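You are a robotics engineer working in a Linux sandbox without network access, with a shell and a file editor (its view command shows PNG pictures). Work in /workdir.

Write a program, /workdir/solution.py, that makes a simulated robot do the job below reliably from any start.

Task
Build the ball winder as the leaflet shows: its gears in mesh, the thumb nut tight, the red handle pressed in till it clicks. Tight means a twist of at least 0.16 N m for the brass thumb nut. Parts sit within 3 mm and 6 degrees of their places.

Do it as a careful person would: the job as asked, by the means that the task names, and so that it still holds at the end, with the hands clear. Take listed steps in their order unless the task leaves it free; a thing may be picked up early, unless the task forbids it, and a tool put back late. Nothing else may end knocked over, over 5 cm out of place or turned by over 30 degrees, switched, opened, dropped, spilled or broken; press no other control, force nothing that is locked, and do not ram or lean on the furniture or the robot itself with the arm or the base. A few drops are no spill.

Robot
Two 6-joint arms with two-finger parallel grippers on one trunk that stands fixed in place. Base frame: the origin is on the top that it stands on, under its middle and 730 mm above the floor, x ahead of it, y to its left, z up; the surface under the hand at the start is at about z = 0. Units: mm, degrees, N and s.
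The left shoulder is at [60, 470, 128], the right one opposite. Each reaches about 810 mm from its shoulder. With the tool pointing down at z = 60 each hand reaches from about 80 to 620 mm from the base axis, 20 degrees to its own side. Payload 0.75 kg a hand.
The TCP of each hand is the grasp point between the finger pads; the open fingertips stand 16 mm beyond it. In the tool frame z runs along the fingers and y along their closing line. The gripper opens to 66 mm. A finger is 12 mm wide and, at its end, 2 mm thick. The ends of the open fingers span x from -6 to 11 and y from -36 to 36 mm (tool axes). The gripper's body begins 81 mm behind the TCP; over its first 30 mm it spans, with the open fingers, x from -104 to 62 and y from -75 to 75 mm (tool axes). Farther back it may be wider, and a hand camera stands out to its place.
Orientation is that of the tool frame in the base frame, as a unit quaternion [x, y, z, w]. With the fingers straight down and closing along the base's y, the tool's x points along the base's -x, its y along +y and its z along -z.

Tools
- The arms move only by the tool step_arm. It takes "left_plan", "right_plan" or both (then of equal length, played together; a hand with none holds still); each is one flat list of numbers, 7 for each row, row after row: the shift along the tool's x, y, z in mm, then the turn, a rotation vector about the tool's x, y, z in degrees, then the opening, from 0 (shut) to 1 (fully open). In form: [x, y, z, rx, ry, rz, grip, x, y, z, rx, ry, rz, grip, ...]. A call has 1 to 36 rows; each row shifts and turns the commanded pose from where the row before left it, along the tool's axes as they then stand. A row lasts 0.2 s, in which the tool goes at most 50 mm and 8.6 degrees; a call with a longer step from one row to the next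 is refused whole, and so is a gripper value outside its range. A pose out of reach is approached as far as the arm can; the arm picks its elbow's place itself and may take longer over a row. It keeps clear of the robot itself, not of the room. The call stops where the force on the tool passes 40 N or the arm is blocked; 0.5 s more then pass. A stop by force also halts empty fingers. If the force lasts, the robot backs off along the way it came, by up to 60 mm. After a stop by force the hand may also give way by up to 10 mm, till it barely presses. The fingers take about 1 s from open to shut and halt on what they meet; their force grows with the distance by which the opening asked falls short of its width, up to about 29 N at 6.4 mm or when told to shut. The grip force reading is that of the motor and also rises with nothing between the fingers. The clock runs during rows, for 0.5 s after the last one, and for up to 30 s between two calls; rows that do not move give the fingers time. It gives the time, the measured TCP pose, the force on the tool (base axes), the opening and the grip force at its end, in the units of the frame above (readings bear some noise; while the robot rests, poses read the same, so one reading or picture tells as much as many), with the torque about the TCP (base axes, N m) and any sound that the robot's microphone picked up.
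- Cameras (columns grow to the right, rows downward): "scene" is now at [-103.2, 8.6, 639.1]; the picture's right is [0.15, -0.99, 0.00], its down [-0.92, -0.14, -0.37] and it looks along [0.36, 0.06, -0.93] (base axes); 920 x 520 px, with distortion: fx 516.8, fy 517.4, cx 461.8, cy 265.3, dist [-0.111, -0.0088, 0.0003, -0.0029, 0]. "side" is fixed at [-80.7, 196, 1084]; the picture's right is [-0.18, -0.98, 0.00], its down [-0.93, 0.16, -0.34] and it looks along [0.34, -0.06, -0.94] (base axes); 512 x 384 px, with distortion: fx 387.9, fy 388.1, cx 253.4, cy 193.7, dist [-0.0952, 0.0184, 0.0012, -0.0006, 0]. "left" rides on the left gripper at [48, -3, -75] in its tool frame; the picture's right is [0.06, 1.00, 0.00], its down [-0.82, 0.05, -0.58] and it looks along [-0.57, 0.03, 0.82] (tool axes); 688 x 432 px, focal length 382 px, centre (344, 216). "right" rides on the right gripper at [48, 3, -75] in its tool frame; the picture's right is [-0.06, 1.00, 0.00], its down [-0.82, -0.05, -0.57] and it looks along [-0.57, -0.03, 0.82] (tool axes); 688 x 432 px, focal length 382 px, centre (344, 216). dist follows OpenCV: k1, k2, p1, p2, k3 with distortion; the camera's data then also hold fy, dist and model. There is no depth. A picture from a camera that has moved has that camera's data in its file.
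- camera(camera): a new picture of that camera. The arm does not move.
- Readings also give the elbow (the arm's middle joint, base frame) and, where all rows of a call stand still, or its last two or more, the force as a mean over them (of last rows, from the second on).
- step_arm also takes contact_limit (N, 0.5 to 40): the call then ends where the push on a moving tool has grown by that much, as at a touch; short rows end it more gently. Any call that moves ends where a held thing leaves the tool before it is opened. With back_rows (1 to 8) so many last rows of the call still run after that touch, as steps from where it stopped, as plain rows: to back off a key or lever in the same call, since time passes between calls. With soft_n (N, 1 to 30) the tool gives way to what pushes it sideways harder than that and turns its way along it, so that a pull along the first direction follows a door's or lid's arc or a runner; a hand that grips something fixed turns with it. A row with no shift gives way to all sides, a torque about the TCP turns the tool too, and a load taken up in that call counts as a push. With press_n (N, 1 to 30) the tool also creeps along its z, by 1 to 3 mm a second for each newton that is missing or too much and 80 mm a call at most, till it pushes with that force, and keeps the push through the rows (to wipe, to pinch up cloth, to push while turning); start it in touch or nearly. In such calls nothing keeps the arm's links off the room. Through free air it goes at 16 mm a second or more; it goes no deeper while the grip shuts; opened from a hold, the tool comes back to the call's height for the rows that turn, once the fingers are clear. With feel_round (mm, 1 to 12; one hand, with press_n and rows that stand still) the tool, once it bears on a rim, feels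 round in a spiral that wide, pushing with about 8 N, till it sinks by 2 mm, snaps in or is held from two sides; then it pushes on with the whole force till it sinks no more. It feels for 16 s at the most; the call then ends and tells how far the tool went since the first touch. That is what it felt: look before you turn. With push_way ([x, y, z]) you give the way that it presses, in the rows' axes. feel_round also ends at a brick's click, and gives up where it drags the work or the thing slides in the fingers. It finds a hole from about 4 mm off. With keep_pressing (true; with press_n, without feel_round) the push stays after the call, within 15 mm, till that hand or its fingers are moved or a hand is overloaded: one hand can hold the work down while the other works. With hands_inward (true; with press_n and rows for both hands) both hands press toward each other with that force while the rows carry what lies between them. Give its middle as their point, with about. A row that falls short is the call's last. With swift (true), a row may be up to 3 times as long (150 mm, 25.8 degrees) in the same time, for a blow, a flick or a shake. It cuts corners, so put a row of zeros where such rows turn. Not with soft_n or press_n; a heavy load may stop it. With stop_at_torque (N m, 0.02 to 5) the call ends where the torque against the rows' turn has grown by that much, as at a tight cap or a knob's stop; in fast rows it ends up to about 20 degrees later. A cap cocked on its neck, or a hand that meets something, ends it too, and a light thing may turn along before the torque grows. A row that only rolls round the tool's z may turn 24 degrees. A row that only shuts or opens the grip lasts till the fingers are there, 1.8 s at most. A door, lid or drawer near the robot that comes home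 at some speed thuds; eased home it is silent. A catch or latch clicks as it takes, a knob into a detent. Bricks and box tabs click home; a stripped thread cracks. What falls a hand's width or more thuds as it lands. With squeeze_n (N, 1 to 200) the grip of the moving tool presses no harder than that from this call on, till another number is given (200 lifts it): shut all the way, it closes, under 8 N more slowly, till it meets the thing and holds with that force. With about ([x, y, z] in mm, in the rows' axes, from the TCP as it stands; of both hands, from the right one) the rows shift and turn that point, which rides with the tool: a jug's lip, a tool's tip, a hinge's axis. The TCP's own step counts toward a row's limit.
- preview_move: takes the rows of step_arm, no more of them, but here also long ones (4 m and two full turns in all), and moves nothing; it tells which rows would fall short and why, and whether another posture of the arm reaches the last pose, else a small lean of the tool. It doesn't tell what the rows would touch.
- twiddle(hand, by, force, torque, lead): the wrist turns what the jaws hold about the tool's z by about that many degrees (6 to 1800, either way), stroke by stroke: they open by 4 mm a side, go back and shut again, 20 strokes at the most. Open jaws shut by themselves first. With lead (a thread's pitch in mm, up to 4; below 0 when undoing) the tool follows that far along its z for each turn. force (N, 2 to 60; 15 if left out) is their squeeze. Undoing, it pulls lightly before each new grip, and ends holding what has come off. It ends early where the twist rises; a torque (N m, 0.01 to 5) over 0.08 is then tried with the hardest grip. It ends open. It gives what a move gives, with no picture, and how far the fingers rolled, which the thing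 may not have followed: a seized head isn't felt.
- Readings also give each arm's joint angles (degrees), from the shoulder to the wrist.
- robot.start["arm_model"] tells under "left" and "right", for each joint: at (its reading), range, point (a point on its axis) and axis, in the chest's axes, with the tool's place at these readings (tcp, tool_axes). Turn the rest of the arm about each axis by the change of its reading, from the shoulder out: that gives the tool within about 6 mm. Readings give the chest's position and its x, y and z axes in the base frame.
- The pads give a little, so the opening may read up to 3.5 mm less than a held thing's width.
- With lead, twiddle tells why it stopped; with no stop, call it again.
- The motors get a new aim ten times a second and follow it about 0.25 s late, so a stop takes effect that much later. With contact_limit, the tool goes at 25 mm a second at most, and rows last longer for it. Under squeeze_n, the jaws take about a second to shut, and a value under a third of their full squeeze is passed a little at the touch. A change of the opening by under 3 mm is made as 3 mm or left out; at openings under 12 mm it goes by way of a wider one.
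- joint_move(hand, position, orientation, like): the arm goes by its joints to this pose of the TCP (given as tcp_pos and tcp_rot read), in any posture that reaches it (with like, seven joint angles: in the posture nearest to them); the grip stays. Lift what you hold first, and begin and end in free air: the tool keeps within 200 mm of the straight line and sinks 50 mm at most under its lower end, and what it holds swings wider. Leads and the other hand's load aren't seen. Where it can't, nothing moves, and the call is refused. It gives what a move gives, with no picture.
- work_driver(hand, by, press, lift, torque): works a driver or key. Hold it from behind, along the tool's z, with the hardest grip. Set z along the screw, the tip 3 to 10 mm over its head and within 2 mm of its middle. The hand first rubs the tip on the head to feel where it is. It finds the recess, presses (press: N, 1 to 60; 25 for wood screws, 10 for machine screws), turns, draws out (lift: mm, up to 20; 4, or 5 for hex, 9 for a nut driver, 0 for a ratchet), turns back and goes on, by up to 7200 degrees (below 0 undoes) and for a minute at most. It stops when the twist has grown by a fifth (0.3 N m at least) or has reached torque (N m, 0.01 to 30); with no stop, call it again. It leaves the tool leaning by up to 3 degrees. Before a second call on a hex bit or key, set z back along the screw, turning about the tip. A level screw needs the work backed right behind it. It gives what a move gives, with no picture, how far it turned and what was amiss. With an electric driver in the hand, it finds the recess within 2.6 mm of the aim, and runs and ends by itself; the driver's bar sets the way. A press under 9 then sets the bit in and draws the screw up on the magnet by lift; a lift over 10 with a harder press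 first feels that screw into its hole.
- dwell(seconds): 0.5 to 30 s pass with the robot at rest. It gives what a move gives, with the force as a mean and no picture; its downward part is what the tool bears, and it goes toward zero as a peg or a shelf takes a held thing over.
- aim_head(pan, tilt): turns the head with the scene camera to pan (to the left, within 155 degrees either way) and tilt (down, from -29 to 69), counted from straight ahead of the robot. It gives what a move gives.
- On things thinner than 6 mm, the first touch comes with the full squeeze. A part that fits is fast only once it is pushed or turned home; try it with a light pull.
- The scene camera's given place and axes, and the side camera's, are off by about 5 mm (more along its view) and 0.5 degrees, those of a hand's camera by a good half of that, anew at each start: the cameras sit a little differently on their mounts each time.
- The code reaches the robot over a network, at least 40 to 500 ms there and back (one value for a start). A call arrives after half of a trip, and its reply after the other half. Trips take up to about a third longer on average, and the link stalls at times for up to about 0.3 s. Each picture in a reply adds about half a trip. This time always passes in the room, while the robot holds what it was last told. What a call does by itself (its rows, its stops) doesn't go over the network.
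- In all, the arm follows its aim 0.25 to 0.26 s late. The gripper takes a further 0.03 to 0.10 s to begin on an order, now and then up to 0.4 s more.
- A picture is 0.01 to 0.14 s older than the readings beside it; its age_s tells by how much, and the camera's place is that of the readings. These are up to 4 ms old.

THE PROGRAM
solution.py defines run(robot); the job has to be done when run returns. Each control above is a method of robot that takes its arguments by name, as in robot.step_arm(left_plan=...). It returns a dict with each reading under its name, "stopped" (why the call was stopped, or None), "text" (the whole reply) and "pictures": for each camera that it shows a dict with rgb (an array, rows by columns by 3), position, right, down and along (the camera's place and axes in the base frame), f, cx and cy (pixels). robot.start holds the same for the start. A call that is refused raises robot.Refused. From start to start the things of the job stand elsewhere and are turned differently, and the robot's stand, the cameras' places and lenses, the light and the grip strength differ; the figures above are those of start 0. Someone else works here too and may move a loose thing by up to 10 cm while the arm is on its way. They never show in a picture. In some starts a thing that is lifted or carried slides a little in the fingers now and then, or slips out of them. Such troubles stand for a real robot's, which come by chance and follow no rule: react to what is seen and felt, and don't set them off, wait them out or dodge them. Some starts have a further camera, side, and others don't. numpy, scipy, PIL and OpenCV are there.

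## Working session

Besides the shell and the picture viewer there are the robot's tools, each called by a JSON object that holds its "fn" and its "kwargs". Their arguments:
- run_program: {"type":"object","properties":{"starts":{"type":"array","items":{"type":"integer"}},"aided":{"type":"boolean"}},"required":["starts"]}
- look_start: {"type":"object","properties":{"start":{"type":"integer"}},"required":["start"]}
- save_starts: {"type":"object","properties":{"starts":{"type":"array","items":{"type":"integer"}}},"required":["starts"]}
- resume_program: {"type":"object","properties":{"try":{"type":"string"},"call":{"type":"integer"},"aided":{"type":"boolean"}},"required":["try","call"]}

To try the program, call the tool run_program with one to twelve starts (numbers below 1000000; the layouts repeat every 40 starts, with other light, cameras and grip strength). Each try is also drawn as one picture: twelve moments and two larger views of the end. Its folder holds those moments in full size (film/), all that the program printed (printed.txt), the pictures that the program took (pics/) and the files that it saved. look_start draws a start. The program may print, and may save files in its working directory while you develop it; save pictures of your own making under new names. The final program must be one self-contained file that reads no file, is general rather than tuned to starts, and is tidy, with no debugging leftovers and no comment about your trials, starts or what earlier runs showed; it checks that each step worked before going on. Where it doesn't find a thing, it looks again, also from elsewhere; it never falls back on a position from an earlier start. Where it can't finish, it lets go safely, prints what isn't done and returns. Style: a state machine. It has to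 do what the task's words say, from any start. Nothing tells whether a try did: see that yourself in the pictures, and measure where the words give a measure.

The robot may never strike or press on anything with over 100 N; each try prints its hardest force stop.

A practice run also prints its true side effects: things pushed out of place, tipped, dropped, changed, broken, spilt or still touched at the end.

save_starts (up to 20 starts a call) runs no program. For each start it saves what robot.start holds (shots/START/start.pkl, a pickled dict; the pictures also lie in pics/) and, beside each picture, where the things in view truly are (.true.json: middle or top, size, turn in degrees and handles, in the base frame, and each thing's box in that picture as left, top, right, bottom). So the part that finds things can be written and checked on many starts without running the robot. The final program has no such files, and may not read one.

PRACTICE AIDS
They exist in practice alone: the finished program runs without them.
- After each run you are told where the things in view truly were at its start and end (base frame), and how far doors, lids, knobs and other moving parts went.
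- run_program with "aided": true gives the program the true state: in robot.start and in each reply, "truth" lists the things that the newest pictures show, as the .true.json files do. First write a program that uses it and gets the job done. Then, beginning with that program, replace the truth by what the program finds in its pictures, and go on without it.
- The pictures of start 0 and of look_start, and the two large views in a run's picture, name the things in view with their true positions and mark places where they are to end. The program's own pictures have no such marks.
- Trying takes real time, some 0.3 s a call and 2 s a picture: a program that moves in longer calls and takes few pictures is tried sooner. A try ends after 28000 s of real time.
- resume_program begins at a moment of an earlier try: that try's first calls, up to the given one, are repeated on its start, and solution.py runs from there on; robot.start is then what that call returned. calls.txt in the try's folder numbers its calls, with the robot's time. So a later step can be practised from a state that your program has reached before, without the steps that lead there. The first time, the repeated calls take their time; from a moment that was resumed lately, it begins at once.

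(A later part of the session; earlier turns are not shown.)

```bash
cd /workdir && cat src/c_things.py
```

```text
# ---------------------------------------------------------------- solids

Solid = namedtuple("Solid", "pose half round")


def drum(radius, low, high, x=0.0, y=0.0):
    return Solid(frame((x, y, (low + high) / 2)), np.array([radius, radius, (high - low) / 2]), True)


def block(half_x, half_y, low, high, x=0.0, y=0.0):
    return drum(0, low, high, x, y)._replace(half=np.array([half_x, half_y, (high - low) / 2]), round=False)


def placed(pose, solids):
    return [solid._replace(pose=pose @ solid.pose) for solid in solids]


def hidden(solids, points, eye, grow):
    """Which points the solids, grown by so much, hide from the eye."""
    hit = np.zeros(len(points), bool)
    for solid in solids:
        back, half = inverse(solid.pose), np.maximum(solid.half + grow, 0.1)
        start = carry(back, points)
        way = carry(back, eye) - start + 1e-9
        ends = np.stack([(-half - start) / way, (half - start) / way])
        enter, leave = ends.min(0), ends.max(0)
        if solid.round:
            square = np.sum(way[:, :2] ** 2, 1)
            middle = -np.sum(start[:, :2] * way[:, :2], 1) / square
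            rest = middle ** 2 - (np.sum(start[:, :2] ** 2, 1) - half[0] ** 2) / square
            chord = np.sign(rest) * np.sqrt(np.abs(rest))
            enter[:, 0], leave[:, 0] = middle - chord, middle + chord
        hit |= np.maximum(enter.max(1), 0) < np.minimum(leave.min(1), 1)
    return hit


def gaps(solids, points):
    """Each point's distance from the nearest solid, below zero inside."""
    least = np.full(len(points), np.inf)
    for solid in solids:
        own = np.abs(carry(inverse(solid.pose), points))
        if solid.round:
            own[:, 0], own[:, 1] = np.hypot(own[:, 0], own[:, 1]), 0
        over = own - solid.half
        least = np.minimum(least, np.linalg.norm(np.maximum(over, 0), axis=1) + np.minimum(over.max(1), 0))
    return least


# ---------------------------------------------------------------- the kit

BOARD_TOP, BASE_TOP, WASHER_TOP = 9.0, 37.0, 38.5
SPINDLE_Y, GEAR_Y, WHEEL_Y, GUIDE_Y = 45.0, 2.7, -74.6, 120.0
POST_TOPS = {SPINDLE_Y: 89.5, GEAR_Y: 59.5, WHEEL_Y: 82.0}
BOARD = block(115, 300, 0, BOARD_TOP, 45, -5)
BASE = block(60, 140, BOARD_TOP, BASE_TOP)
HOLDER = block(16, 41, BOARD_TOP, 26.7, 105, 220)
POSTS = [drum(4, BASE_TOP, top, 0, y) for y, top in POST_TOPS.items()]
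FIXTURES = [BOARD, BASE, HOLDER]
TABLE = block(2000, 2000, -50, 0)
# Behind the board stand the leaflet, leaning back, and other people's things.
BACKDROP = block(200, 900, -200, 600, 200, 0)._replace(pose=frame((190, 0, 0), (0, 25, 0)) @ frame((200, 0, 200)))
BASE_OUTLINE = np.vstack([rectangle(60, 140, BASE_TOP, (0.8, 0.55, -0.2)), ring((0, GUIDE_Y, BASE_TOP), 4.2, DARK, 16)]
                         + [ring((0, y, WASHER_TOP), 9.1, ANY, 20) for y in POST_TOPS])
BOARD_OUTLINE = np.vstack([moved(frame((45, -5, 0)), rectangle(111, 295.8, BOARD_TOP, DARK, 6.0)),
                           moved(frame((105, 220, 0)), rectangle(16.1, 41.1, 26.6, ANY)),
                           ring((105, 195, 26.6), 4.5, DARK, 12)])


def ground(points, solids=()):
    """The height under each point of the table, board, holder or base, or of the wheel if it is among the solids."""
    height = np.zeros(len(points))
    for solid in FIXTURES + [solid for solid in solids if solid.round and solid.half[0] > 50 and solid.pose[2, 2] > 0.99]:
        spans = np.abs(points[:, :2] - solid.pose[:2, 3]) / solid.half[:2]
        over = (np.hypot(*spans.T) if solid.round else spans.max(1)) < 1
        height = np.maximum(height, over * (solid.pose[2, 3] + solid.half[2]))
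    return height


# ---------------------------------------------------------------- the parts

def tooth_outline(count, shape, tone):
    """The edge of a gear's face at z = 0; shape lists (radius, half width) from root to tip."""
    edges = [samples([[shape[-1][0], 0, 0]], (0, 1, 0), (1, 0, 0), tone)]
    gap = heading(180 / count)
    edges.append(samples([shape[0][0] * gap], np.cross(UP, gap), gap, tone))
    for side in (1, -1):
        for (r0, w0), (r1, w1) in zip(shape, shape[1:]):
            out = unit([w0 - w1, side * (r1 - r0), 0])
            edges.append(line((r0, side * w0, 0), (r1, side * w1, 0), out, tone, 1.5))
    return np.vstack([moved(frame(turn=(0, 0, 360 * k / count)), np.vstack(edges)) for k in range(count)])


class Part:
    """A turned part: its profile lists (radius, z) from the middle of its foot to its top."""

    def __init__(self, name, tone, profile, holes=(), teeth=0, shape=None):
        self.name, self.tone, self.teeth = name, tone, teeth
        self.body, self.spins = self, (0, 120 / teeth, -120 / teeth) if teeth else (0,)
        self.profile = np.array(profile, float)
        self.height = self.profile[-1, 1]
        self.middle = self.height / 2 * UP
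        self.radius = shape[-1][0] if teeth else self.profile[:, 0].max()
        self.walls = [(a, b) for a, b in zip(self.profile, self.profile[1:]) if b[1] > a[1]]
        self.core = [drum(min(a[0], b[0]), a[1], b[1]) for a, b in self.walls]
        self.solids = [drum(max(a[0], b[0]), a[1], b[1]) for a, b in self.walls]
        steps = unit(np.diff(self.profile, axis=0))
        faces = np.c_[steps[:, 1], -steps[:, 0]]
        rims, self.faces, self.corner = [], [], []
        for k, (radius, z) in enumerate(self.profile[1:-1]):
            if teeth and k < 2:
                rim = moved(frame(z * UP), tooth_outline(teeth, shape, tone))
            else:
                rim = ring(z * UP, radius, tone, int(np.clip(2 * radius, 16, 64)))
            rims.append(rim)
            self.faces.append(np.stack([out * rim[:, 6:9] + up * UP for out, up in faces[k:k + 2]], 1))
            self.corner.append(np.full(len(rim), wrap(bearing(steps[k + 1]) - bearing(steps[k]))))
        self.rims, self.faces, self.corner = np.vstack(rims), np.vstack(self.faces), np.concatenate(self.corner)
        self.hull = self.rims[::1 + len(self.rims) // 250, :3]
        self.holes = [(ring((x, 0, z), radius, DARK, 16), 1 if z else -1) for x, z, radius in holes]
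        if teeth:
            self.solids[0] = drum(self.radius, 0, self.profile[2, 1])
            self.walls = self.walls[1:]

    def outline(self, eye):
        """The edges that show from this eye, in the part's own frame."""
        facing = np.einsum("nki,ni->nk", self.faces, eye - self.rims[:, :3]) > 0
        crease = facing.all(1) & (np.abs(self.corner) > 30)
        rims = self.rims.copy()
        rims[crease, 9:] = ANY
        edges = [rims[crease | ((facing[:, 0] != facing[:, 1]) & (self.corner > 0))]]
        edges += [flanks(eye, low, high, self.tone, 2.5) for low, high in self.walls if high[1] - low[1] > 3]
        edges += [hole for hole, side in self.holes if side * (eye[2] - hole[0, 2]) > 20]
        edges = np.vstack(edges)
        return edges[~hidden(self.core, edges[:, :3], eye, -0.3)]

    def resting(self, pose, solids=()):
        """The pose let down, or raised, until the part touches the ground."""
        hull = carry(pose, self.hull)
        return shifted(pose, np.max(ground(hull, solids) - hull[:, 2]) * UP)


class LoopedPart(Part):
    """A turned part on a steel pin, with a wire loop on top in the plane of its x axis."""

    def __init__(self, name, tone, profile, pin, centre, radius, wire):
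        super().__init__(name, tone, profile)
        self.body = Part(name, tone, [(0, pin)] + [point for point in profile if point[1] >= pin][1:])
        along, across = np.radians(np.mgrid[-60:241:8, -90:91:15]).reshape(2, -1, 1)
        out = np.cos(along) * (1, 0, 0) + np.sin(along) * UP
        self.pin, self.normals = pin, np.cos(across) * out + np.sin(across) * (0, 1, 0)
        self.loop = centre * UP + radius * out + wire * self.normals
        self.solids.append(block(radius + wire, wire, self.height, centre + radius + wire))

    def outline(self, eye):
        edges, views = super().outline(eye), unit(eye - self.loop)
        edges[edges[:, 2] < self.pin - 0.5, 9:] = ANY
        loop = samples(self.loop, unit(np.cross(self.normals, views)), self.normals, ANY)
        return np.vstack([edges, loop[np.abs(np.sum(self.normals * views, 1)) < 0.1]])


GEAR = Part("small gear", ORANGE, [(0, 0), (20.2, 0), (20.2, 12), (11, 12), (11, 22), (0, 22)],
            [(0, 22, 4.15), (0, 0, 4.15)], 14, [(20.2, 2.83), (24, 2.69), (27.5, 1.0)])
WHEEL = Part("crank wheel", TEAL, [(0, 0), (48.1, 0), (48.1, 12), (14, 12), (14, 30), (0, 30)],
             [(0, 30, 4.15), (0, 0, 4.15)], 30, [(48.1, 2.96), (52, 2.42), (55.1, 0.83)])
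NUT = Part("thumb nut", WARM, [(0, 0), (7.6, 0), (7.6, 3.8), (13.3, 3.8), (13.3, 13.8), (0, 13.8)],
           [(0, 13.8, 3.3), (0, 0, 3.3)])
SPINDLE = Part("spindle", WHITE, [(0, 0), (19, 0), (19, 12), (11, 12), (11, 28), (44.2, 28), (44.2, 32), (18.4, 32),
                                  (17.6, 101.8), (20, 104.3), (20, 111.6), (17, 115), (0, 115)])
HANDLE = Part("handle", RED, [(0, 0), (2.85, 0), (3.75, 0.9), (3.75, 11), (6.35, 11), (5.8, 39.3), (9.35, 52.8),
                              (9.4, 67), (5.95, 71), (0, 71)])
GUIDE = LoopedPart("yarn guide", DARK, [(0, 0), (2.9, 0), (4, 1.2), (4, 16), (6.5, 16), (6.5, 66), (3, 70), (0, 70)],
                   16, 92.9, 9.55, 1.65)
PARTS = [GEAR, SPINDLE, WHEEL, NUT, HANDLE, GUIDE]
PEGS = [HANDLE, GUIDE]
CRANK_RADIUS, WHEEL_FACE, NUT_PITCH = 37.0, 12.0, 1.0
```

```bash
cd /workdir && cat src/d_sight.py
```

```text
# ---------------------------------------------------------------- finding things

MAT_SPOTS = np.array([[x, y, BOARD_TOP] for x in range(-60, 151, 10) for y in range(-290, 281, 10)], float)
MAT_SPOTS = MAT_SPOTS[ground(MAT_SPOTS) == BOARD_TOP]
WORK_AREA = block(200, 420, -50, 50, 50, 0)
WORK_GRID = np.array([[x, y, 20] for x in range(-125, 226, 50) for y in range(-400, 401, 50)], float)

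# Tests on the log ratios red/green and green/blue and the log brightness, against the mat's.
COLOURS = {
    GEAR: lambda a, b, light: (b > 0.55) & (a > 0.52 * b) & (a < 1.2 * b) & (a + b > 1.1),
    SPINDLE: lambda a, b, light: (light > 0.3) & (np.abs(a) < 0.25) & (b < 0.25),
    WHEEL: lambda a, b, light: a < -0.3,
    NUT: lambda a, b, light: (b > 0.6) & (a < 0.5 * b),
    HANDLE: lambda a, b, light: (a > 0.45) & (b < 0.45 * a),
    GUIDE: lambda a, b, light: (light < -0.5) & (np.abs(a) < 0.25) & (np.abs(b) < 0.3),
}

# Tilts in which a part comes to rest: as it is laid out, leaning on an edge, and after a tumble.
STANCES = {
    GEAR: ((0,), (16, 30), (90, 155, 180)),
    SPINDLE: ((0,), (10,), (47, 106, 180)),
    WHEEL: ((0,), (8, 18, 30), (156, 180)),
    NUT: ((0,), (18, 45), (90, 180)),
    HANDLE: ((85,), (73, 98), (0, 180)),
    GUIDE: ((90,), (78, 102), (0,)),
}

# The quality is the share of a thing's edges that show where they should; the count is their number.
Sighting = namedtuple("Sighting", "pose quality count", defaults=[0])


def tints(shot, grey):
    level = np.log(shot.rgb + 10) - grey
    return level[..., 0] - level[..., 1], level[..., 1] - level[..., 2], level[..., 1]


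def mat_grey(shot, solids):
    """The mat's colour in this picture, or None if too little of it shows."""
    spots = MAT_SPOTS[shot.sees(carry(inverse(shot.pose), MAT_SPOTS))]
    spots = spots[~hidden(solids, spots + UP, shot.pose[:3, 3], 0)]
    if len(spots) < 25:
        return None
    level = np.log(shot.colours(shot.pixels(spots)) + 10)
    return np.median(level[level[:, 1] >= np.percentile(level[:, 1], 40)], 0)


def patches(shot, mask, z):
    """The outlines of a mask's patches, laid on the level z."""
    mask = cv2.morphologyEx((mask & (shot.blocked == 0)).astype(np.uint8), cv2.MORPH_OPEN, np.ones((3, 3)))
    contours = cv2.findContours(mask, cv2.RETR_EXTERNAL, cv2.CHAIN_APPROX_NONE)[0]
    return [shot.on_level(c, z)[:, :2].astype(np.float32) for c in contours if len(c) > 12]


def kit_edges(outline, eye, solids):
    points = outline[:, :3]
    return outline[~(hidden([BASE, HOLDER], points, eye, -0.5) | hidden(POSTS + solids, points, eye, 1.0))]


def fit_kit(shot, place, covariance, board, solids, reaches=(8, 5, 3, 2), search=0):
    """Fits the edges of the base and of the board, which has the given pose; place(x) is the camera's pose."""
    outline = np.vstack([BASE_OUTLINE, moved(board, BOARD_OUTLINE)])
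    view = (shot, lambda x: inverse(place(x)), lambda pose: kit_edges(outline, inverse(pose)[:3, 3], solids))
    return fit_outlines([view], covariance, reaches, search)


def fit_slide(shot, board, solids):
    """How the base has slid on the board, the camera's pose that goes with it, and the share of edges that fit."""
    on_base, on_board = (kit_edges(outline, shot.pose[:3, 3], solids)
                         for outline in (BASE_OUTLINE, moved(board, BOARD_OUTLINE)))

    def back(x):
        return inverse(nudged(shot.pose, x[:6]))

    def attempt(turn, search):
        def slid(x):
            return frame((x[6], x[7], 0), (x[8] + turn) * UP)

        views = [(shot, lambda x: back(x) @ slid(x), lambda pose: on_base), (shot, back, lambda pose: on_board)]
        fit = fit_outlines(views, np.diag([5, 5, 8, 1, 1, 1, 12, 12, 3]) ** 2, search=search)
        return slid(fit.x), inverse(back(fit.x)), fit.support

    return max((attempt(0, 11), attempt(0, 35), attempt(7, 35), attempt(-7, 35)), key=lambda found: found[2])


def find_kit(shot):
    """The kit's pose in the robot's frame from a picture of the head, or None."""
    level = np.log(shot.rgb + 10).reshape(-1, 3)
    a, b, light = tints(shot, np.median(level[level[:, 1] > np.median(level[:, 1])], 0))
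    wood = cv2.morphologyEx(((b > 0.17) & (b < 0.6) & (a > 0.05)).astype(np.uint8), cv2.MORPH_OPEN, np.ones((7, 7)))
    found = []
    for patch in patches(shot, wood > 0, BASE_TOP):
        centre, (across, along), yaw = cv2.minAreaRect(patch)
        if across > along:
            across, along, yaw = along, across, yaw + 90
        if not (90 < across < 190 and 220 < along < 360):
            continue
        for turn in (0, 180):
            guess = frame((*centre, 0), (0, 0, yaw + turn))
            fit = fit_kit(shot, lambda x: inverse(nudged(guess, x)) @ shot.pose,
                          np.diag([15, 15, 5, 0.6, 0.6, 4]) ** 2, np.eye(4), [], (12, 8, 5, 3, 2), 20)
            kit = nudged(guess, fit.x)
            found.append(Sighting(frame((*kit[:2, 3], 0), (0, 0, bearing(kit[:, 0]))), fit.support))
    best = max(found, key=lambda sighting: sighting.quality, default=None)
    return best.pose if best and best.quality > 0.55 else None


def part_edges(part, eye, pose, solids):
    """The part's edges, in its own frame, that an eye sees past the other solids."""
    edges = part.outline(carry(inverse(pose), eye))
    return edges[~hidden(solids, carry(pose, edges[:, :3]), eye, -0.8)]


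def refine(part, pose, shots, solids, spread, axes=np.eye(3), reaches=(8, 5, 3, 2)):
    """Fits a part's pose to pictures; spread is the doubt of its middle, then of its turn, along the axes."""
    middle = carry(pose, part.middle)

    def at(x):
        return frame(middle + axes @ x[:3], axes @ x[3:]) @ shifted(pose, -middle)

    def view(shot):
        back = inverse(shot.pose)
        return (shot, lambda x: back @ at(x),
                lambda seen: part_edges(part, shot.pose[:3, 3], shot.pose @ seen, solids))

    fit = fit_outlines([view(shot) for shot in shots], np.diag(spread) ** 2.0, reaches)
    return Sighting(at(fit.x), fit.support * min(fit.count / 20, 1), fit.count)


def stances(part, tilts):
    for tilt in tilts:
        count = 1 if tilt % 180 == 0 else 24 if part.height > 50 and 60 < tilt < 120 else 8
        for way in np.arange(count) * 360 / count:
            for spin in part.spins:
                yield frame(turn=way * UP) @ frame(turn=(tilt, 0, 0)) @ frame(turn=spin * UP)


def doubt_at_rest(part, pose):
    """How far a resting part may be off: hardly at all in height and tilt if it stands flat."""
    if abs(pose[2, 2]) > 0.999:
        return 4, 4, 1, 0.5, 0.5, 8
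    return 4, 4, 4, 8, 8, 8


def rest_on_ray(part, pose, shot, pixel, solids):
    """The part at rest where its middle shows at this pixel."""
    for _ in range(3):
        middle = carry(pose, part.middle)
        pose = shifted(pose, shot.on_level(pixel, middle[2])[0] - middle)
        rested = part.resting(pose, solids)
        pose = shifted(pose, 0.7 * (rested[:3, 3] - pose[:3, 3]))
    return rested


def slide(part, pose, shot, solids, reach):
    """The pixel, within reach mm, at which the part's middle fits best, and the score there."""
    eye, middle = shot.pose[:3, 3], carry(pose, part.middle)
    edges = moved(inverse(shot.pose) @ pose, part_edges(part, eye, pose, solids))
    edges = edges[edges[:, 9:].any(1) & shot.sees(edges[:, :3])]
    if len(edges) < 12:
        return shot.pixels(middle), 0.0
    shift, score = shot.best_shift(edges, int(reach * shot.focal[0] / np.linalg.norm(middle - eye)) + 1)
    return shot.pixels(middle) + shift, score


def match_near(part, guesses, shot, solids, reach, spread, axes=np.eye(3)):
    """The best fit near some guessed poses of a part that need not rest on the ground."""
    slid = sorted(((*slide(part, pose, shot, solids, reach), pose) for pose in guesses), key=lambda s: -s[1])
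    found = []
    for pixel, _, pose in slid[:3]:
        middle = carry(pose, part.middle)
        way = unit(shot.rays(pixel)[0]) * np.linalg.norm(middle - shot.pose[:3, 3])
        found.append(refine(part, shifted(pose, shot.pose[:3, 3] + way - middle), [shot], solids, spread, axes))
    return max(found, key=lambda sighting: sighting.quality * sighting.count)


def match_again(part, pose, others, shot, solids, reach, spread, axes=np.eye(3)):
    """Confirms a known pose, unless a fit farther off or near one of the other guesses is clearly better."""
    kept = refine(part, pose, [shot], solids, np.divide(spread, 2), axes, (4, 3, 2))
    found = match_near(part, [pose] + others, shot, solids, reach, spread, axes)
    faint = part.tone in (DARK, WARM)
    return found if 1 - found.quality < (0.55 if faint else 0.85) * (1 - kept.quality) else kept


def match_lying(part, pose, shot, solids):
    """Confirms a resting part's pose; a flat part looks much alike from below, so it is also tried upside down."""
    doubt = doubt_at_rest(part, pose)
    seen = match_again(part.body, pose, [], shot, solids, 6, doubt)
    if part.height > 50 or pose[2, 3] > BASE_TOP + part.height:
        return seen
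    flips = [pose @ frame(2 * part.middle, (180, 0, 0)) @ frame(turn=spin * UP) for spin in part.spins]
    flipped = match_near(part, flips, shot, solids, 6, doubt)
    return flipped if flipped.quality * flipped.count > 1.3 * seen.quality * seen.count else seen


def match_loop(pose, shot, solids):
    """The upright guide's pose, turned about its axis to where its loop shows."""
    fits = [refine(GUIDE, pose @ frame(turn=angle * UP), [shot], solids, (0.7,) * 5 + (3,), reaches=(6, 4, 3, 2))
            for angle in range(-90, 90, 5)]
    return max(fits, key=lambda sighting: sighting.quality)


def match_resting(part, tilts, places, shot, solids, reach):
    """Fits of a part that rests with one of these tilts near one of these places."""
    slid = []
    for place in places:
        for stance in stances(part, tilts):
            pose = part.resting(shifted(stance, place - carry(stance, part.middle)), solids)
            slid.append((*slide(part, pose, shot, solids, reach), pose))
    slid.sort(key=lambda entry: -entry[1])
    poses = [rest_on_ray(part, pose, shot, pixel, solids) for pixel, score, pose in slid[:4] if score > 0.1]
    return [refine(part, pose, [shot], solids, doubt_at_rest(part, pose)) for pose in poses]


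def coloured(part, pose, shot, mask, solids):
    """The share of the part's unhidden body that has its colour in the picture."""
    body = carry(pose, part.hull * (0.7, 0.7, 0.9) + 0.1 * part.middle)
    body = body[shot.sees(carry(inverse(shot.pose), body)) & ~hidden(solids, body, shot.pose[:3, 3], -0.8)]
    u, v = np.round(shot.pixels(body)).astype(int).T
    return float(np.mean(mask[v, u])) if len(body) else 0.0


def places_of(part, shot, mask):
    """Where patches of the part's colour lie in the work area, the likeliest first."""
    area = max(np.pi * part.radius ** 2, 1.4 * part.radius * part.height)
    found = []
    for patch in patches(shot, mask, BOARD_TOP + min(part.height / 2, part.radius)):
        centre = np.array([*cv2.minAreaRect(patch)[0], 0.0])
        share = cv2.contourArea(patch) / area
        if gaps([WORK_AREA], centre[None])[0] < 0 and 0.08 < share < 4:
            found.append((abs(np.log(share)), centre))
    return [place for _, place in sorted(found, key=lambda entry: entry[0])][:4]


def find_part(part, shot, grey, solids, near=None, mounts=()):
    """Looks for a part in these upright poses, then lying near a given place, then wherever else it may show."""
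    mask = COLOURS[part](*tints(shot, grey))
    groups = [] if near is None else [([near], 12 + part.height / 5)]
    if part in (SPINDLE, GUIDE):
        groups.append((WORK_GRID[shot.sees(carry(inverse(shot.pose), WORK_GRID))], 30))
    else:
        groups += [([place], 8 + part.height / 5) for place in places_of(part, shot, mask)]
    best = Sighting(None, 0.0)
    if mounts:
        pose, quality, _ = match_near(part, mounts, shot, solids, 2, (0.7, 0.7, 3, 1, 1, 5))
        best = Sighting(pose, 1.2 * quality * min(0.3 + coloured(part, pose, shot, mask, solids), 1))
    for tilts, likelihood in zip(STANCES[part], (1.0, 0.9, 0.8)):
        for places, reach in groups:
            if best.quality > 0.8 * likelihood or not tilts:
                break
            for pose, quality, _ in match_resting(part, tilts, places, shot, solids, reach):
                quality *= min(0.5 + coloured(part, pose, shot, mask, solids), 1) * likelihood
                if tilts is STANCES[part][1] and np.ptp(ground(carry(pose, 1.3 * part.hull), solids)) == 0:
                    quality *= 0.7
                best = max(best, Sighting(pose, quality), key=lambda sighting: sighting.quality)
    return best


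def find_crank_hole(wheel, shot, solids):
    """The wheel's pose turned by whole teeth so that its x axis points at the handle's hole, if that shows."""
    found, eye = [Sighting(wheel, 0.0)], shot.pose[:3, 3]
    for tooth in range(WHEEL.teeth):
        pose = wheel @ frame(turn=(0, 0, tooth * 360 / WHEEL.teeth))
        inner, outer = (carry(pose, ring((CRANK_RADIUS, 0, WHEEL_FACE), radius, ANY, 12)[:, :3]) for radius in (2.2, 7))
        if np.all(shot.sees(carry(inverse(shot.pose), outer)) & ~hidden(solids + placed(pose, WHEEL.core[1:]), inner, eye, 1)):
            inside, around = (np.log(shot.colours(shot.pixels(points)) + 10) @ (1, -0.5, -0.5) for points in (inner, outer))
            redder = np.median(inside) - np.percentile(around, 75)
            found.append(Sighting(pose, redder * (redder > 0.25)))
    return max(found, key=lambda sighting: sighting.quality)
```

```bash
cd /workdir && cat src/e_arm.py src/f_hand.py src/g_bench.py
```

```text
# ---------------------------------------------------------------- the arm's build

def finger_outline(width):
    """The edges of the fingers that a hand camera sees, in the tool's frame."""
    edges = []
    for side in (1, -1):
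        near, far, root, outer, back = (np.array([x, side * (y + width / 2), z]) for x, y, z in (
            (7.0, 0, 16.6), (-1.8, 0, 16.5), (-22.06, 5.65, -39.1), (8.2, 2.6, 15.4), (16.2, 19.5, -24.0)))
        edges += [line(near, far + (1, 0, 0), (0, -side, 0), DARK, 1.0),
                  line(0.97 * far + 0.03 * root, root, (0, -side, 0), DARK, 2.4),
                  line(outer, back, (1, 0, 0.5), DARK, 2.2)]
    return np.vstack(edges)


def finger_cover(shot, mount, width):
    """The pixels that the fingers cover, with a margin."""
    cover = np.zeros((shot.height, shot.width), np.uint8)
    blade = [(8.2, 0, 16.6), (-1.8, 0, 16.5), (-26, 6.7, -50), (-26, 25, -50), (18.5, 25, -35), (8.2, 2.2, 16.6)]
    knuckle = [(x, y, z) for x, z in ((28, -42), (30, -55), (10, -62), (20, -35)) for y in (5, 28)]
    for side in (1, -1):
        for piece in (blade, knuckle):
            corners = (np.array(piece) + (0, width / 2, 0)) * (1, side, 1)
            pixels = np.round(shot.project(carry(inverse(mount), corners))).astype(np.int32)
            cv2.fillConvexPoly(cover, cv2.convexHull(pixels), 1)
    return cv2.dilate(cover, np.ones((11, 11), np.uint8))


def hand_points(width):
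    """Points on the fingers, then on the gripper's body and cameras, in the tool's frame."""
    fingers = [(x, side * (width / 2 + y), z)
               for z in (16, 10, 3, -5, -14, -24, -38, -52, -66)
               for x in np.linspace(max(-2 - 0.37 * (16 - z), -26), min(8 + 0.25 * (16 - z), 30), 4)
               for y in (0.1 * (16 - z), min(2 + 0.44 * (16 - z), 28)) for side in (1, -1)]
    rail = [(x, y, z) for x in (-24, 0, 24) for y in np.linspace(-76, 76, 9) for z in (-80, -100, -125)]
    cameras = [(x, y, z) for y in (-26, 0, 26)
               for x, z in ((44, -70), (63, -70), (63, -95), (-45, -90), (-65, -90), (-85, -90),
                            (-105, -90), (-105, -115), (-105, -140))]
    wrist = [(*(48 * heading(angle))[:2], z) for angle in range(0, 360, 45) for z in (-150, -190, -230)]
    return np.array(fingers), np.array(rail + cameras + wrist)


def hand_solids(width):
    """Rough solids of the fingers, then of the gripper's body, cameras and wrist, in the tool's frame."""
    fingers = [block(half, thick, low, high, 2, side * (width / 2 + thick))
               for side in (1, -1) for half, thick, low, high in ((8, 4, -4, 16), (16, 9, -35, -4), (27, 14, -80, -35))]
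    return fingers + [block(26, 77, -130, -79), block(11, 27, -97, -68, 53), block(42, 27, -145, -86, -64),
                      drum(50, -240, -125)]


def hand_gap(link, width):
    """The least gap between two hands, fingers against fingers aside; link is one's pose in the other's frame."""
    points, body = np.vstack(hand_points(width)), hand_solids(width)[6:]
    return min(gaps(body, carry(pose, points)).min() for pose in (link, inverse(link)))


class Chain:
    """An arm's six moving joints, in the robot's frame."""

    def __init__(self, model, reading):
        self.used = [k for k, axis in enumerate(model["axis"]) if np.any(axis)]
        chest = frame(reading["chest position"])
        self.points = carry(chest, model["point"])[self.used]
        self.axes = unit(np.array(model["axis"])[self.used])
        self.at = np.array(model["at"])[self.used]
        self.range = np.array(model["range"])[self.used]
        self.tool = chest @ frame(model["tcp"])
        self.tool[:3, :3] = Rotation.from_matrix(np.transpose(model["tool_axes"])).as_matrix()

    def forward(self, joints):
        """The tool's pose, and its twist for a degree of each joint."""
        pose, points, axes = np.eye(4), [], []
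        for point, axis, angle in zip(self.points, self.axes, joints - self.at):
            points.append(carry(pose, point))
            axes.append(pose[:3, :3] @ axis)
            turn = frame(turn=axis * angle)
            turn[:3, 3] = point - turn[:3, :3] @ point
            pose = pose @ turn
        pose = pose @ self.tool
        points, axes = carry(inverse(pose), points), np.array(axes) @ pose[:3, :3]
        return pose, np.hstack([np.radians(np.cross(points, axes)), axes]).T

    def solve(self, target, joints):
        """The joint angles near the given ones that reach a pose, or None."""
        weights = np.array([1, 1, 1, 4, 4, 4.0])
        for _ in range(30):
            pose, jacobian = self.forward(joints)
            miss = twist_of(inverse(pose) @ target) * weights
            if np.linalg.norm(miss) < 0.02:
                return joints
            jacobian = jacobian * weights[:, None]
            step = np.linalg.solve(jacobian.T @ jacobian + 0.01 * np.eye(6), jacobian.T @ miss)
            joints = joints + step / max(1, np.abs(step).max() / 25)
        return None

    def posture(self, target):
        """Joint angles with the elbow up that reach a pose well inside their ranges, or None."""
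        swivel, sense = bearing(carry(target, (0, 0, -200)) - self.points[0]), self.axes[0, 2]
        roll = wrap(swivel - bearing(target[:3, 2] - target[:3, 0]))
        joints = self.solve(target, np.array([sense * swivel, 10, 85, 0, 85, sense * roll]))
        if joints is None:
            return None
        joints[5] = wrap(joints[5])
        inside = np.all((joints > self.range[:, 0] + 6) & (joints < self.range[:, 1] - 6))
        return joints if inside and joints[2] > 22 and joints[4] > 8 and abs(joints[3]) < 100 else None
# ---------------------------------------------------------------- the hands

class Setback(Exception):
    """A step did not work; the message says how."""


class Drift:
    """Learns, as a Gaussian process over the joint angles, how the tool lies off its reading."""

    STEADY = np.diag(np.square([0.7] * 6 + [3, 3, 3, 3, 3, 3.5] + [8, 8, 2, 0.3, 0.3, 0.8]))
    SMOOTH = np.diag(np.square([0.1, 0.2, 0.25, 0.3, 0.3, 0.4]))
    LOCAL = np.diag(np.square([0.4, 0.4, 0.5, 0.2, 0.2, 0.2]))
    SINGLE = np.diag(np.square([0.2, 0.2, 0.3, 0.08, 0.08, 0.08]))

    def __init__(self, chain):
        self.chain, self.sites, self.evidence, self.pull = chain, [], [], []
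        self.mix, self.weights = np.zeros((0, 0)), np.zeros(0)

    def site(self, joints):
        pose, jacobian = self.chain.forward(joints)
        back, outer = pose[:3, :3].T, np.zeros((6, 6))
        outer[:3, :3] = outer[3:, 3:] = back
        outer[:3, 3:] = np.radians(back @ np.cross(np.eye(3), pose[:3, 3]).T)
        return joints, np.hstack([jacobian, np.eye(6), outer])

    def kernel(self, left, right):
        (qa, a), (qb, b) = (map(np.array, zip(*sites)) for sites in (left, right))
        apart = np.sum(((qa[:, None] - qb) * (1, 1, 1, 1, 1, 0.5)) ** 2, 2)[:, None, :, None]
        steady = np.einsum("iak,jbk->iajb", a @ self.STEADY, b)
        smooth = np.einsum("iak,jbk->iajb", a[..., :6] @ self.SMOOTH, b[..., :6])
        total = steady + smooth * np.exp(-apart / 2400) + self.LOCAL[:, None] * np.exp(-apart / 200)
        return total.reshape(6 * len(left), -1)

    def expect(self, joints):
        """The tool's twist off its reading at these joint angles, and its covariance."""
        here = [self.site(joints)]
        covariance = self.kernel(here, here) + self.SINGLE
        if not self.sites:
            return np.zeros(6), covariance
        link = self.kernel(here, self.sites)
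        return link @ self.weights, covariance - link @ self.mix @ link.T

    def learn(self, joints, fit):
        """Takes in a fit that was made round the expected twist."""
        twist, covariance = self.expect(joints)
        self.pull.append(fit.evidence @ (twist + fit.x) + np.linalg.solve(covariance, fit.x))
        self.evidence.append(fit.evidence)
        self.sites.append(self.site(joints))
        self.forget(keep=50)

    def forget(self, keep=0):
        """Keeps the first three fits and so many of the latest."""
        for notes in (self.pull, self.evidence, self.sites):
            del notes[3:max(len(notes) - keep, 0)]
        if self.sites:
            evidence = block_diag(*self.evidence)
            kernel = self.kernel(self.sites, self.sites) + np.kron(np.eye(len(self.sites)), self.SINGLE)
            gain = np.linalg.inv(np.eye(len(kernel)) + evidence @ kernel)
            self.mix, self.weights = gain @ evidence, gain @ np.concatenate(self.pull)


class Hand:
    """One arm with its gripper and camera. Its poses are true poses in the kit's frame."""

    def __init__(self, bench, side):
        self.bench, self.side, self.sense = bench, side, 1 if side == "left" else -1
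        self.chain = Chain(bench.reading["arm_model"][side], bench.reading)
        self.drift, self.clockwise = Drift(self.chain), np.sign(self.chain.forward(self.joints)[1][5, 5])
        self.mount = inverse(self.read) @ Shot(bench.picture(side)).pose
        self.aim, self.slack = self.joints, np.zeros(6)
        self.opening, self.grey = FULL_OPENING, np.full(3, 4.6)
        self.load = self.held = None

    def value(self, name):
        return self.bench.reading[f"{self.side}_{name}"]

    @property
    def read(self):
        pose = frame(self.value("tcp_pos"))
        pose[:3, :3] = Rotation.from_quat(self.value("tcp_rot")).as_matrix()
        return pose

    @property
    def joints(self):
        angles = np.array(self.value("joint angles"))[self.chain.used]
        exact = self.chain.solve(self.read, angles)
        return angles if exact is None else exact

    @property
    def pose(self):
        return nudged(inverse(self.bench.kit) @ self.read, self.drift.expect(self.joints)[0])

    @property
    def width(self):
        return self.value("grip_width")

    @property
    def rolled(self):
        """The wrist's last angle, clockwise as the tool looks."""
        return self.joints[5] * self.clockwise

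    @property
    def shoulder(self):
        return carry(inverse(self.bench.kit), self.chain.points[0])

    @property
    def holds(self):
        return self.load is not None and self.width > 5

    def joints_for(self, target):
        """The joint readings at which the tool truly is at a pose, or None."""
        joints = self.chain.posture(self.bench.kit @ target)
        if joints is None:
            return None
        twist = self.drift.expect(joints)[0]
        return self.chain.solve(self.bench.kit @ target @ inverse(frame(twist[:3], twist[3:])), joints)

    # -- moving

    def play(self, rows, **options):
        """Runs rows of six numbers at the present opening; tells why they stopped, if they did."""
        for first in range(0, len(rows), 36):
            plan = [float(v) for row in rows[first:first + 36] for v in (*row, self.opening / FULL_OPENING)]
            stopped = self.bench.call("step_arm", **{f"{self.side}_plan": plan}, **options)["stopped"]
            if stopped:
                self.aim, self.slack = self.joints, np.zeros(6)
                return stopped
        return None

    def roll(self, angle, step, **options):
        """Turns the tool about its own axis, clockwise as it looks."""
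        count = int(abs(angle) / step) + 1
        self.aim = self.aim + np.eye(6)[5] * angle * self.clockwise
        return self.play([np.eye(6)[5] * angle / count] * count + [np.zeros(6)] * 2, **options)

    def push(self, force, rows=3, **options):
        """Presses along the tool, which leaves every joint's slack taken up that way."""
        self.play([np.zeros(6)] * rows, press_n=force, **options)
        self.aim = self.joints
        way = np.linalg.solve(self.chain.forward(self.aim)[1], np.eye(6)[2])
        self.slack = self.play_at(self.read) * np.clip(20 * way, -1, 1)

    def play_at(self, pose):
        """How far each joint trails its aim through friction, which grows with the reach."""
        reach = np.linalg.norm((carry(pose, (0, 0, -100)) - self.chain.points[0])[:2])
        return np.array([0.08, 0.2 + 0.0019 * reach, 0.38, 0.08, 0.15, 0.08])

    def rows_to(self, targets, step):
        """Rows along straight lines through the targets that also take up the joints' slack."""
        rows, joints, forward = [], self.joints, lambda angles: self.chain.forward(angles)[0]
        for target in targets:
            start, end = joints, self.joints_for(target)
            if end is None:
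                raise Setback(f"the {self.side} arm cannot reach there")
            first, last = forward(start), forward(end)
            length = np.linalg.norm(last[:3, 3] - first[:3, 3])
            turn = max(np.abs(end - start).max(), np.linalg.norm(turn_of(inverse(first) @ last)))
            count = int(max(length / step, turn / 4.5)) + 1
            for share in np.arange(1, count + 1) / count:
                share -= 0.4 * np.sin(2 * np.pi * share) / (2 * np.pi)
                pose = forward(start + share * (end - start))
                pose[:3, 3] = first[:3, 3] + share * (last[:3, 3] - first[:3, 3])
                reached = self.chain.solve(pose, joints)
                if reached is None:
                    raise Setback(f"the {self.side} arm finds no way there")
                slack = np.clip(self.slack + 10 * (reached - joints), -self.play_at(pose), self.play_at(pose))
                aim = self.aim + reached - joints + slack - self.slack
                rows += split_row(inverse(forward(self.aim)) @ forward(aim))
                self.aim, self.slack, joints = aim, slack, reached
        return rows

    def glide(self, *targets, step=28.0, **options):
        aim, slack = self.aim, self.slack
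        try:
            rows = self.rows_to(targets, step)
        except Setback:
            self.aim, self.slack = aim, slack
            raise
        return self.play(rows + [np.zeros(6)], **options)

    def settle(self, target, across, along, tries=5):
        """Corrects the tool until it is this near its target, across and along its axis; held up, it goes no deeper."""
        before = np.inf
        for _ in range(tries):
            x, y, z, *turn = twist_of(inverse(target) @ self.pose)
            if z < 0 and abs(z - before) < 0.3:
                target, z = backed(target, -z), 0.0
            if np.hypot(x, y) < across and abs(z) < along and np.linalg.norm(turn) < 1.0:
                return
            if self.glide(target, step=10):
                return
            before = z

    def back_off(self, distance):
        """Draws the tool back along its axis, as far as the arm can."""
        try:
            self.glide(backed(self.pose, distance), step=14)
        except Setback:
            self.play([np.eye(6)[2] * -distance / 4] * 4)
            self.aim, self.slack = self.joints, np.zeros(6)

    def open(self, width):
        self.opening = float(np.clip(width, 0, FULL_OPENING))
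        self.play([np.zeros(6)] * 2)

    def release(self, room):
        """Eases the grip, so that the part is not flicked, then opens this much wider than it."""
        width = self.width
        shares = np.clip(width + np.array([-2, -2, 1, 1, 4, 4, room, room]), 0, FULL_OPENING) / FULL_OPENING
        self.opening = float(shares[-1] * FULL_OPENING)
        self.bench.call("step_arm", **{f"{self.side}_plan": [v for share in shares for v in [0.0] * 6 + [float(share)]]})

    # -- seeing

    def find_mount(self):
        """Fits the camera's seat on the gripper to the edges of the open fingers."""
        shot, edges, fits = Shot(self.bench.picture(self.side)), finger_outline(self.width), []
        for depth in (-7, -3.5, 0, 3.5, 7):
            guess = nudged(self.mount, (0, 0, depth, 0, 0, 0))
            fit = fit_outlines([(shot, lambda x: inverse(nudged(guess, x)), lambda pose: edges)],
                               np.diag([2, 2, 3, 0.3, 0.3, 0.3]) ** 2, (12, 8, 5, 3, 2), 20)
            fits.append(Sighting(nudged(guess, fit.x), fit.support))
        return max(fits, key=lambda sighting: sighting.quality)

    def look(self):
        """A picture with its true pose, found from the kit's edges where these show."""
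        shot, joints = Shot(self.bench.picture(self.side)), self.joints
        shot.blocked = finger_cover(shot, self.mount, self.width)
        tool, covariance = self.pose, self.drift.expect(joints)[1]
        doubt = np.sqrt(np.diag(covariance))
        search = int(min(6 * np.hypot(doubt[:2].max(), 3 * doubt[3:5].max()), 70))
        solids = self.bench.loads() + self.bench.standing() + self.bench.beside(self)
        fit = fit_kit(shot, lambda x: nudged(tool, x) @ self.mount, covariance, self.bench.board, solids,
                      *(((20, 12, 8, 5, 3, 2), search) if search > 12 else ((6, 4, 3, 2), 0)))
        shot.anchored = fit.support > 0.6 and fit.count > 25
        if shot.anchored:
            self.drift.learn(joints, fit)
        shot.pose = self.pose @ self.mount
        grey = mat_grey(shot, FIXTURES + solids)
        self.grey = self.grey if grey is None else grey
        return shot


def split_row(step):
    """A step as one row, or as several where it is too long for one."""
    twist = twist_of(step)
    count = int(max(np.linalg.norm(twist[:3]) / 48, np.linalg.norm(twist[3:]) / 8.3)) + 1
    turn = frame(turn=-twist[3:] / count)[:3, :3]
    return [np.r_[np.linalg.matrix_power(turn, k) @ twist[:3], twist[3:]] / count for k in range(count)]
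# ---------------------------------------------------------------- the bench

class Bench:
    """The robot's link, and what is known about the things round it."""

    def __init__(self, robot):
        self.robot, self.reading = robot, robot.start
        self.kit, self.board, self.placed = np.eye(4), np.eye(4), False
        self.poses, self.heard = {}, ""
        self.left, self.right = self.hands = [Hand(self, "left"), Hand(self, "right")]

    def call(self, name, **arguments):
        try:
            self.reading = getattr(self.robot, name)(**arguments)
        except self.robot.Refused as refusal:
            raise Setback(f"{name} was refused: {refusal}") from refusal
        self.heard += str(self.reading.get("heard", ""))
        return self.reading

    def picture(self, camera):
        return self.robot.camera(camera=camera)["pictures"][camera]

    def other(self, hand):
        return self.right if hand is self.left else self.left

    def standing(self, but=None):
        """The solids of the parts that lie or sit somewhere."""
        return [solid for part, pose in self.poses.items() if part is not but for solid in placed(pose, part.solids)]

    def loads(self):
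        return [solid for hand in self.hands if hand.load for solid in placed(hand.pose @ hand.held, hand.load.solids)]

    def beside(self, hand):
        """The solids of the other hand."""
        other = self.other(hand)
        return placed(other.pose, hand_solids(other.width))

    def obstacles(self, but=None):
        """All that a hand must keep clear of, the ground aside."""
        body = [drum(58, 0, 60), drum(38, 0, 700, -5, 0)]
        for hand in self.hands:
            x, y = hand.chain.points[0, :2]
            body += [drum(105, 0, 22, x, y), drum(72, 0, 190, x, y)]
        return [BASE, HOLDER] + POSTS + placed(inverse(self.kit), body) + self.standing(but)

    def travel(self, hand, target, step=28.0):
        """Takes a hand up, across and down to a pose, no higher than the way needs."""
        start, end = hand.pose, hand.joints_for(target)
        if end is None:
            raise Setback(f"the {hand.side} arm cannot reach there")
        points = np.vstack(hand_points(hand.width))
        if hand.load:
            points = np.vstack([points, carry(hand.held, hand.load.hull)])
        way, first = [], hand.joints
        for share in np.linspace(0, 1, 25):
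            pose = inverse(self.kit) @ hand.chain.forward(first + share * (end - first))[0]
            pose[:3, 3] = start[:3, 3] + share * (target[:3, 3] - start[:3, 3])
            way.append(pose)
        solids, level, room = self.obstacles() + self.beside(hand) + [BOARD, TABLE], None, -np.inf
        for height in np.arange(min(start[2, 3], target[2, 3]), 330, 12.0):
            if room > 16 or hand.joints_for(raised(target, height)) is None:
                break
            gap = gaps(solids, np.vstack([carry(raised(pose, height), points) for pose in way])).min()
            if gap > room + 1:
                level, room = height, gap
        stops = [raised(pose, level) for pose in (start, target) if level > pose[2, 3] + 3]
        stops = [pose for pose in stops if hand.joints_for(pose) is not None]
        stopped = hand.glide(*stops, target, step=step)
        if stopped:
            raise Setback(f"the {hand.side} arm was stopped: {stopped}")

    def parking(self, hand):
        shoulder = hand.chain.points[0]
        return inverse(self.kit) @ hand_pose(shoulder * (1, 0.96, 0) + (160, 0, 240), 0)

    def parked(self, hand):
        return np.linalg.norm(hand.pose[:3, 3] - self.parking(hand)[:3, 3]) < 40

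    def park(self, hand):
        """Takes a hand out of the way, to its own side."""
        if not self.parked(hand):
            self.travel(hand, self.parking(hand))

    def overview(self, pan, tilt):
        """A picture from the head with its true pose, or None. The kit's frame follows the base if that has slid."""
        if np.abs(np.subtract(self.reading["head pan, tilt"], (pan, tilt))).max() > 2:
            self.call("aim_head", pan=pan, tilt=tilt)
        shot = Shot(self.picture("scene"))
        solids = self.standing() + self.loads() + self.beside(self.left) + self.beside(self.right)
        shot.pose = inverse(self.kit) @ shot.pose
        slid, camera, support = fit_slide(shot, self.board, solids)
        if support < 0.5:
            return None
        self.kit, self.board, shot.pose = self.kit @ slid, inverse(slid) @ self.board, inverse(slid) @ camera
        if np.linalg.norm(twist_of(slid)) > 3:
            for hand in self.hands:
                hand.drift.forget()
        return shot
```

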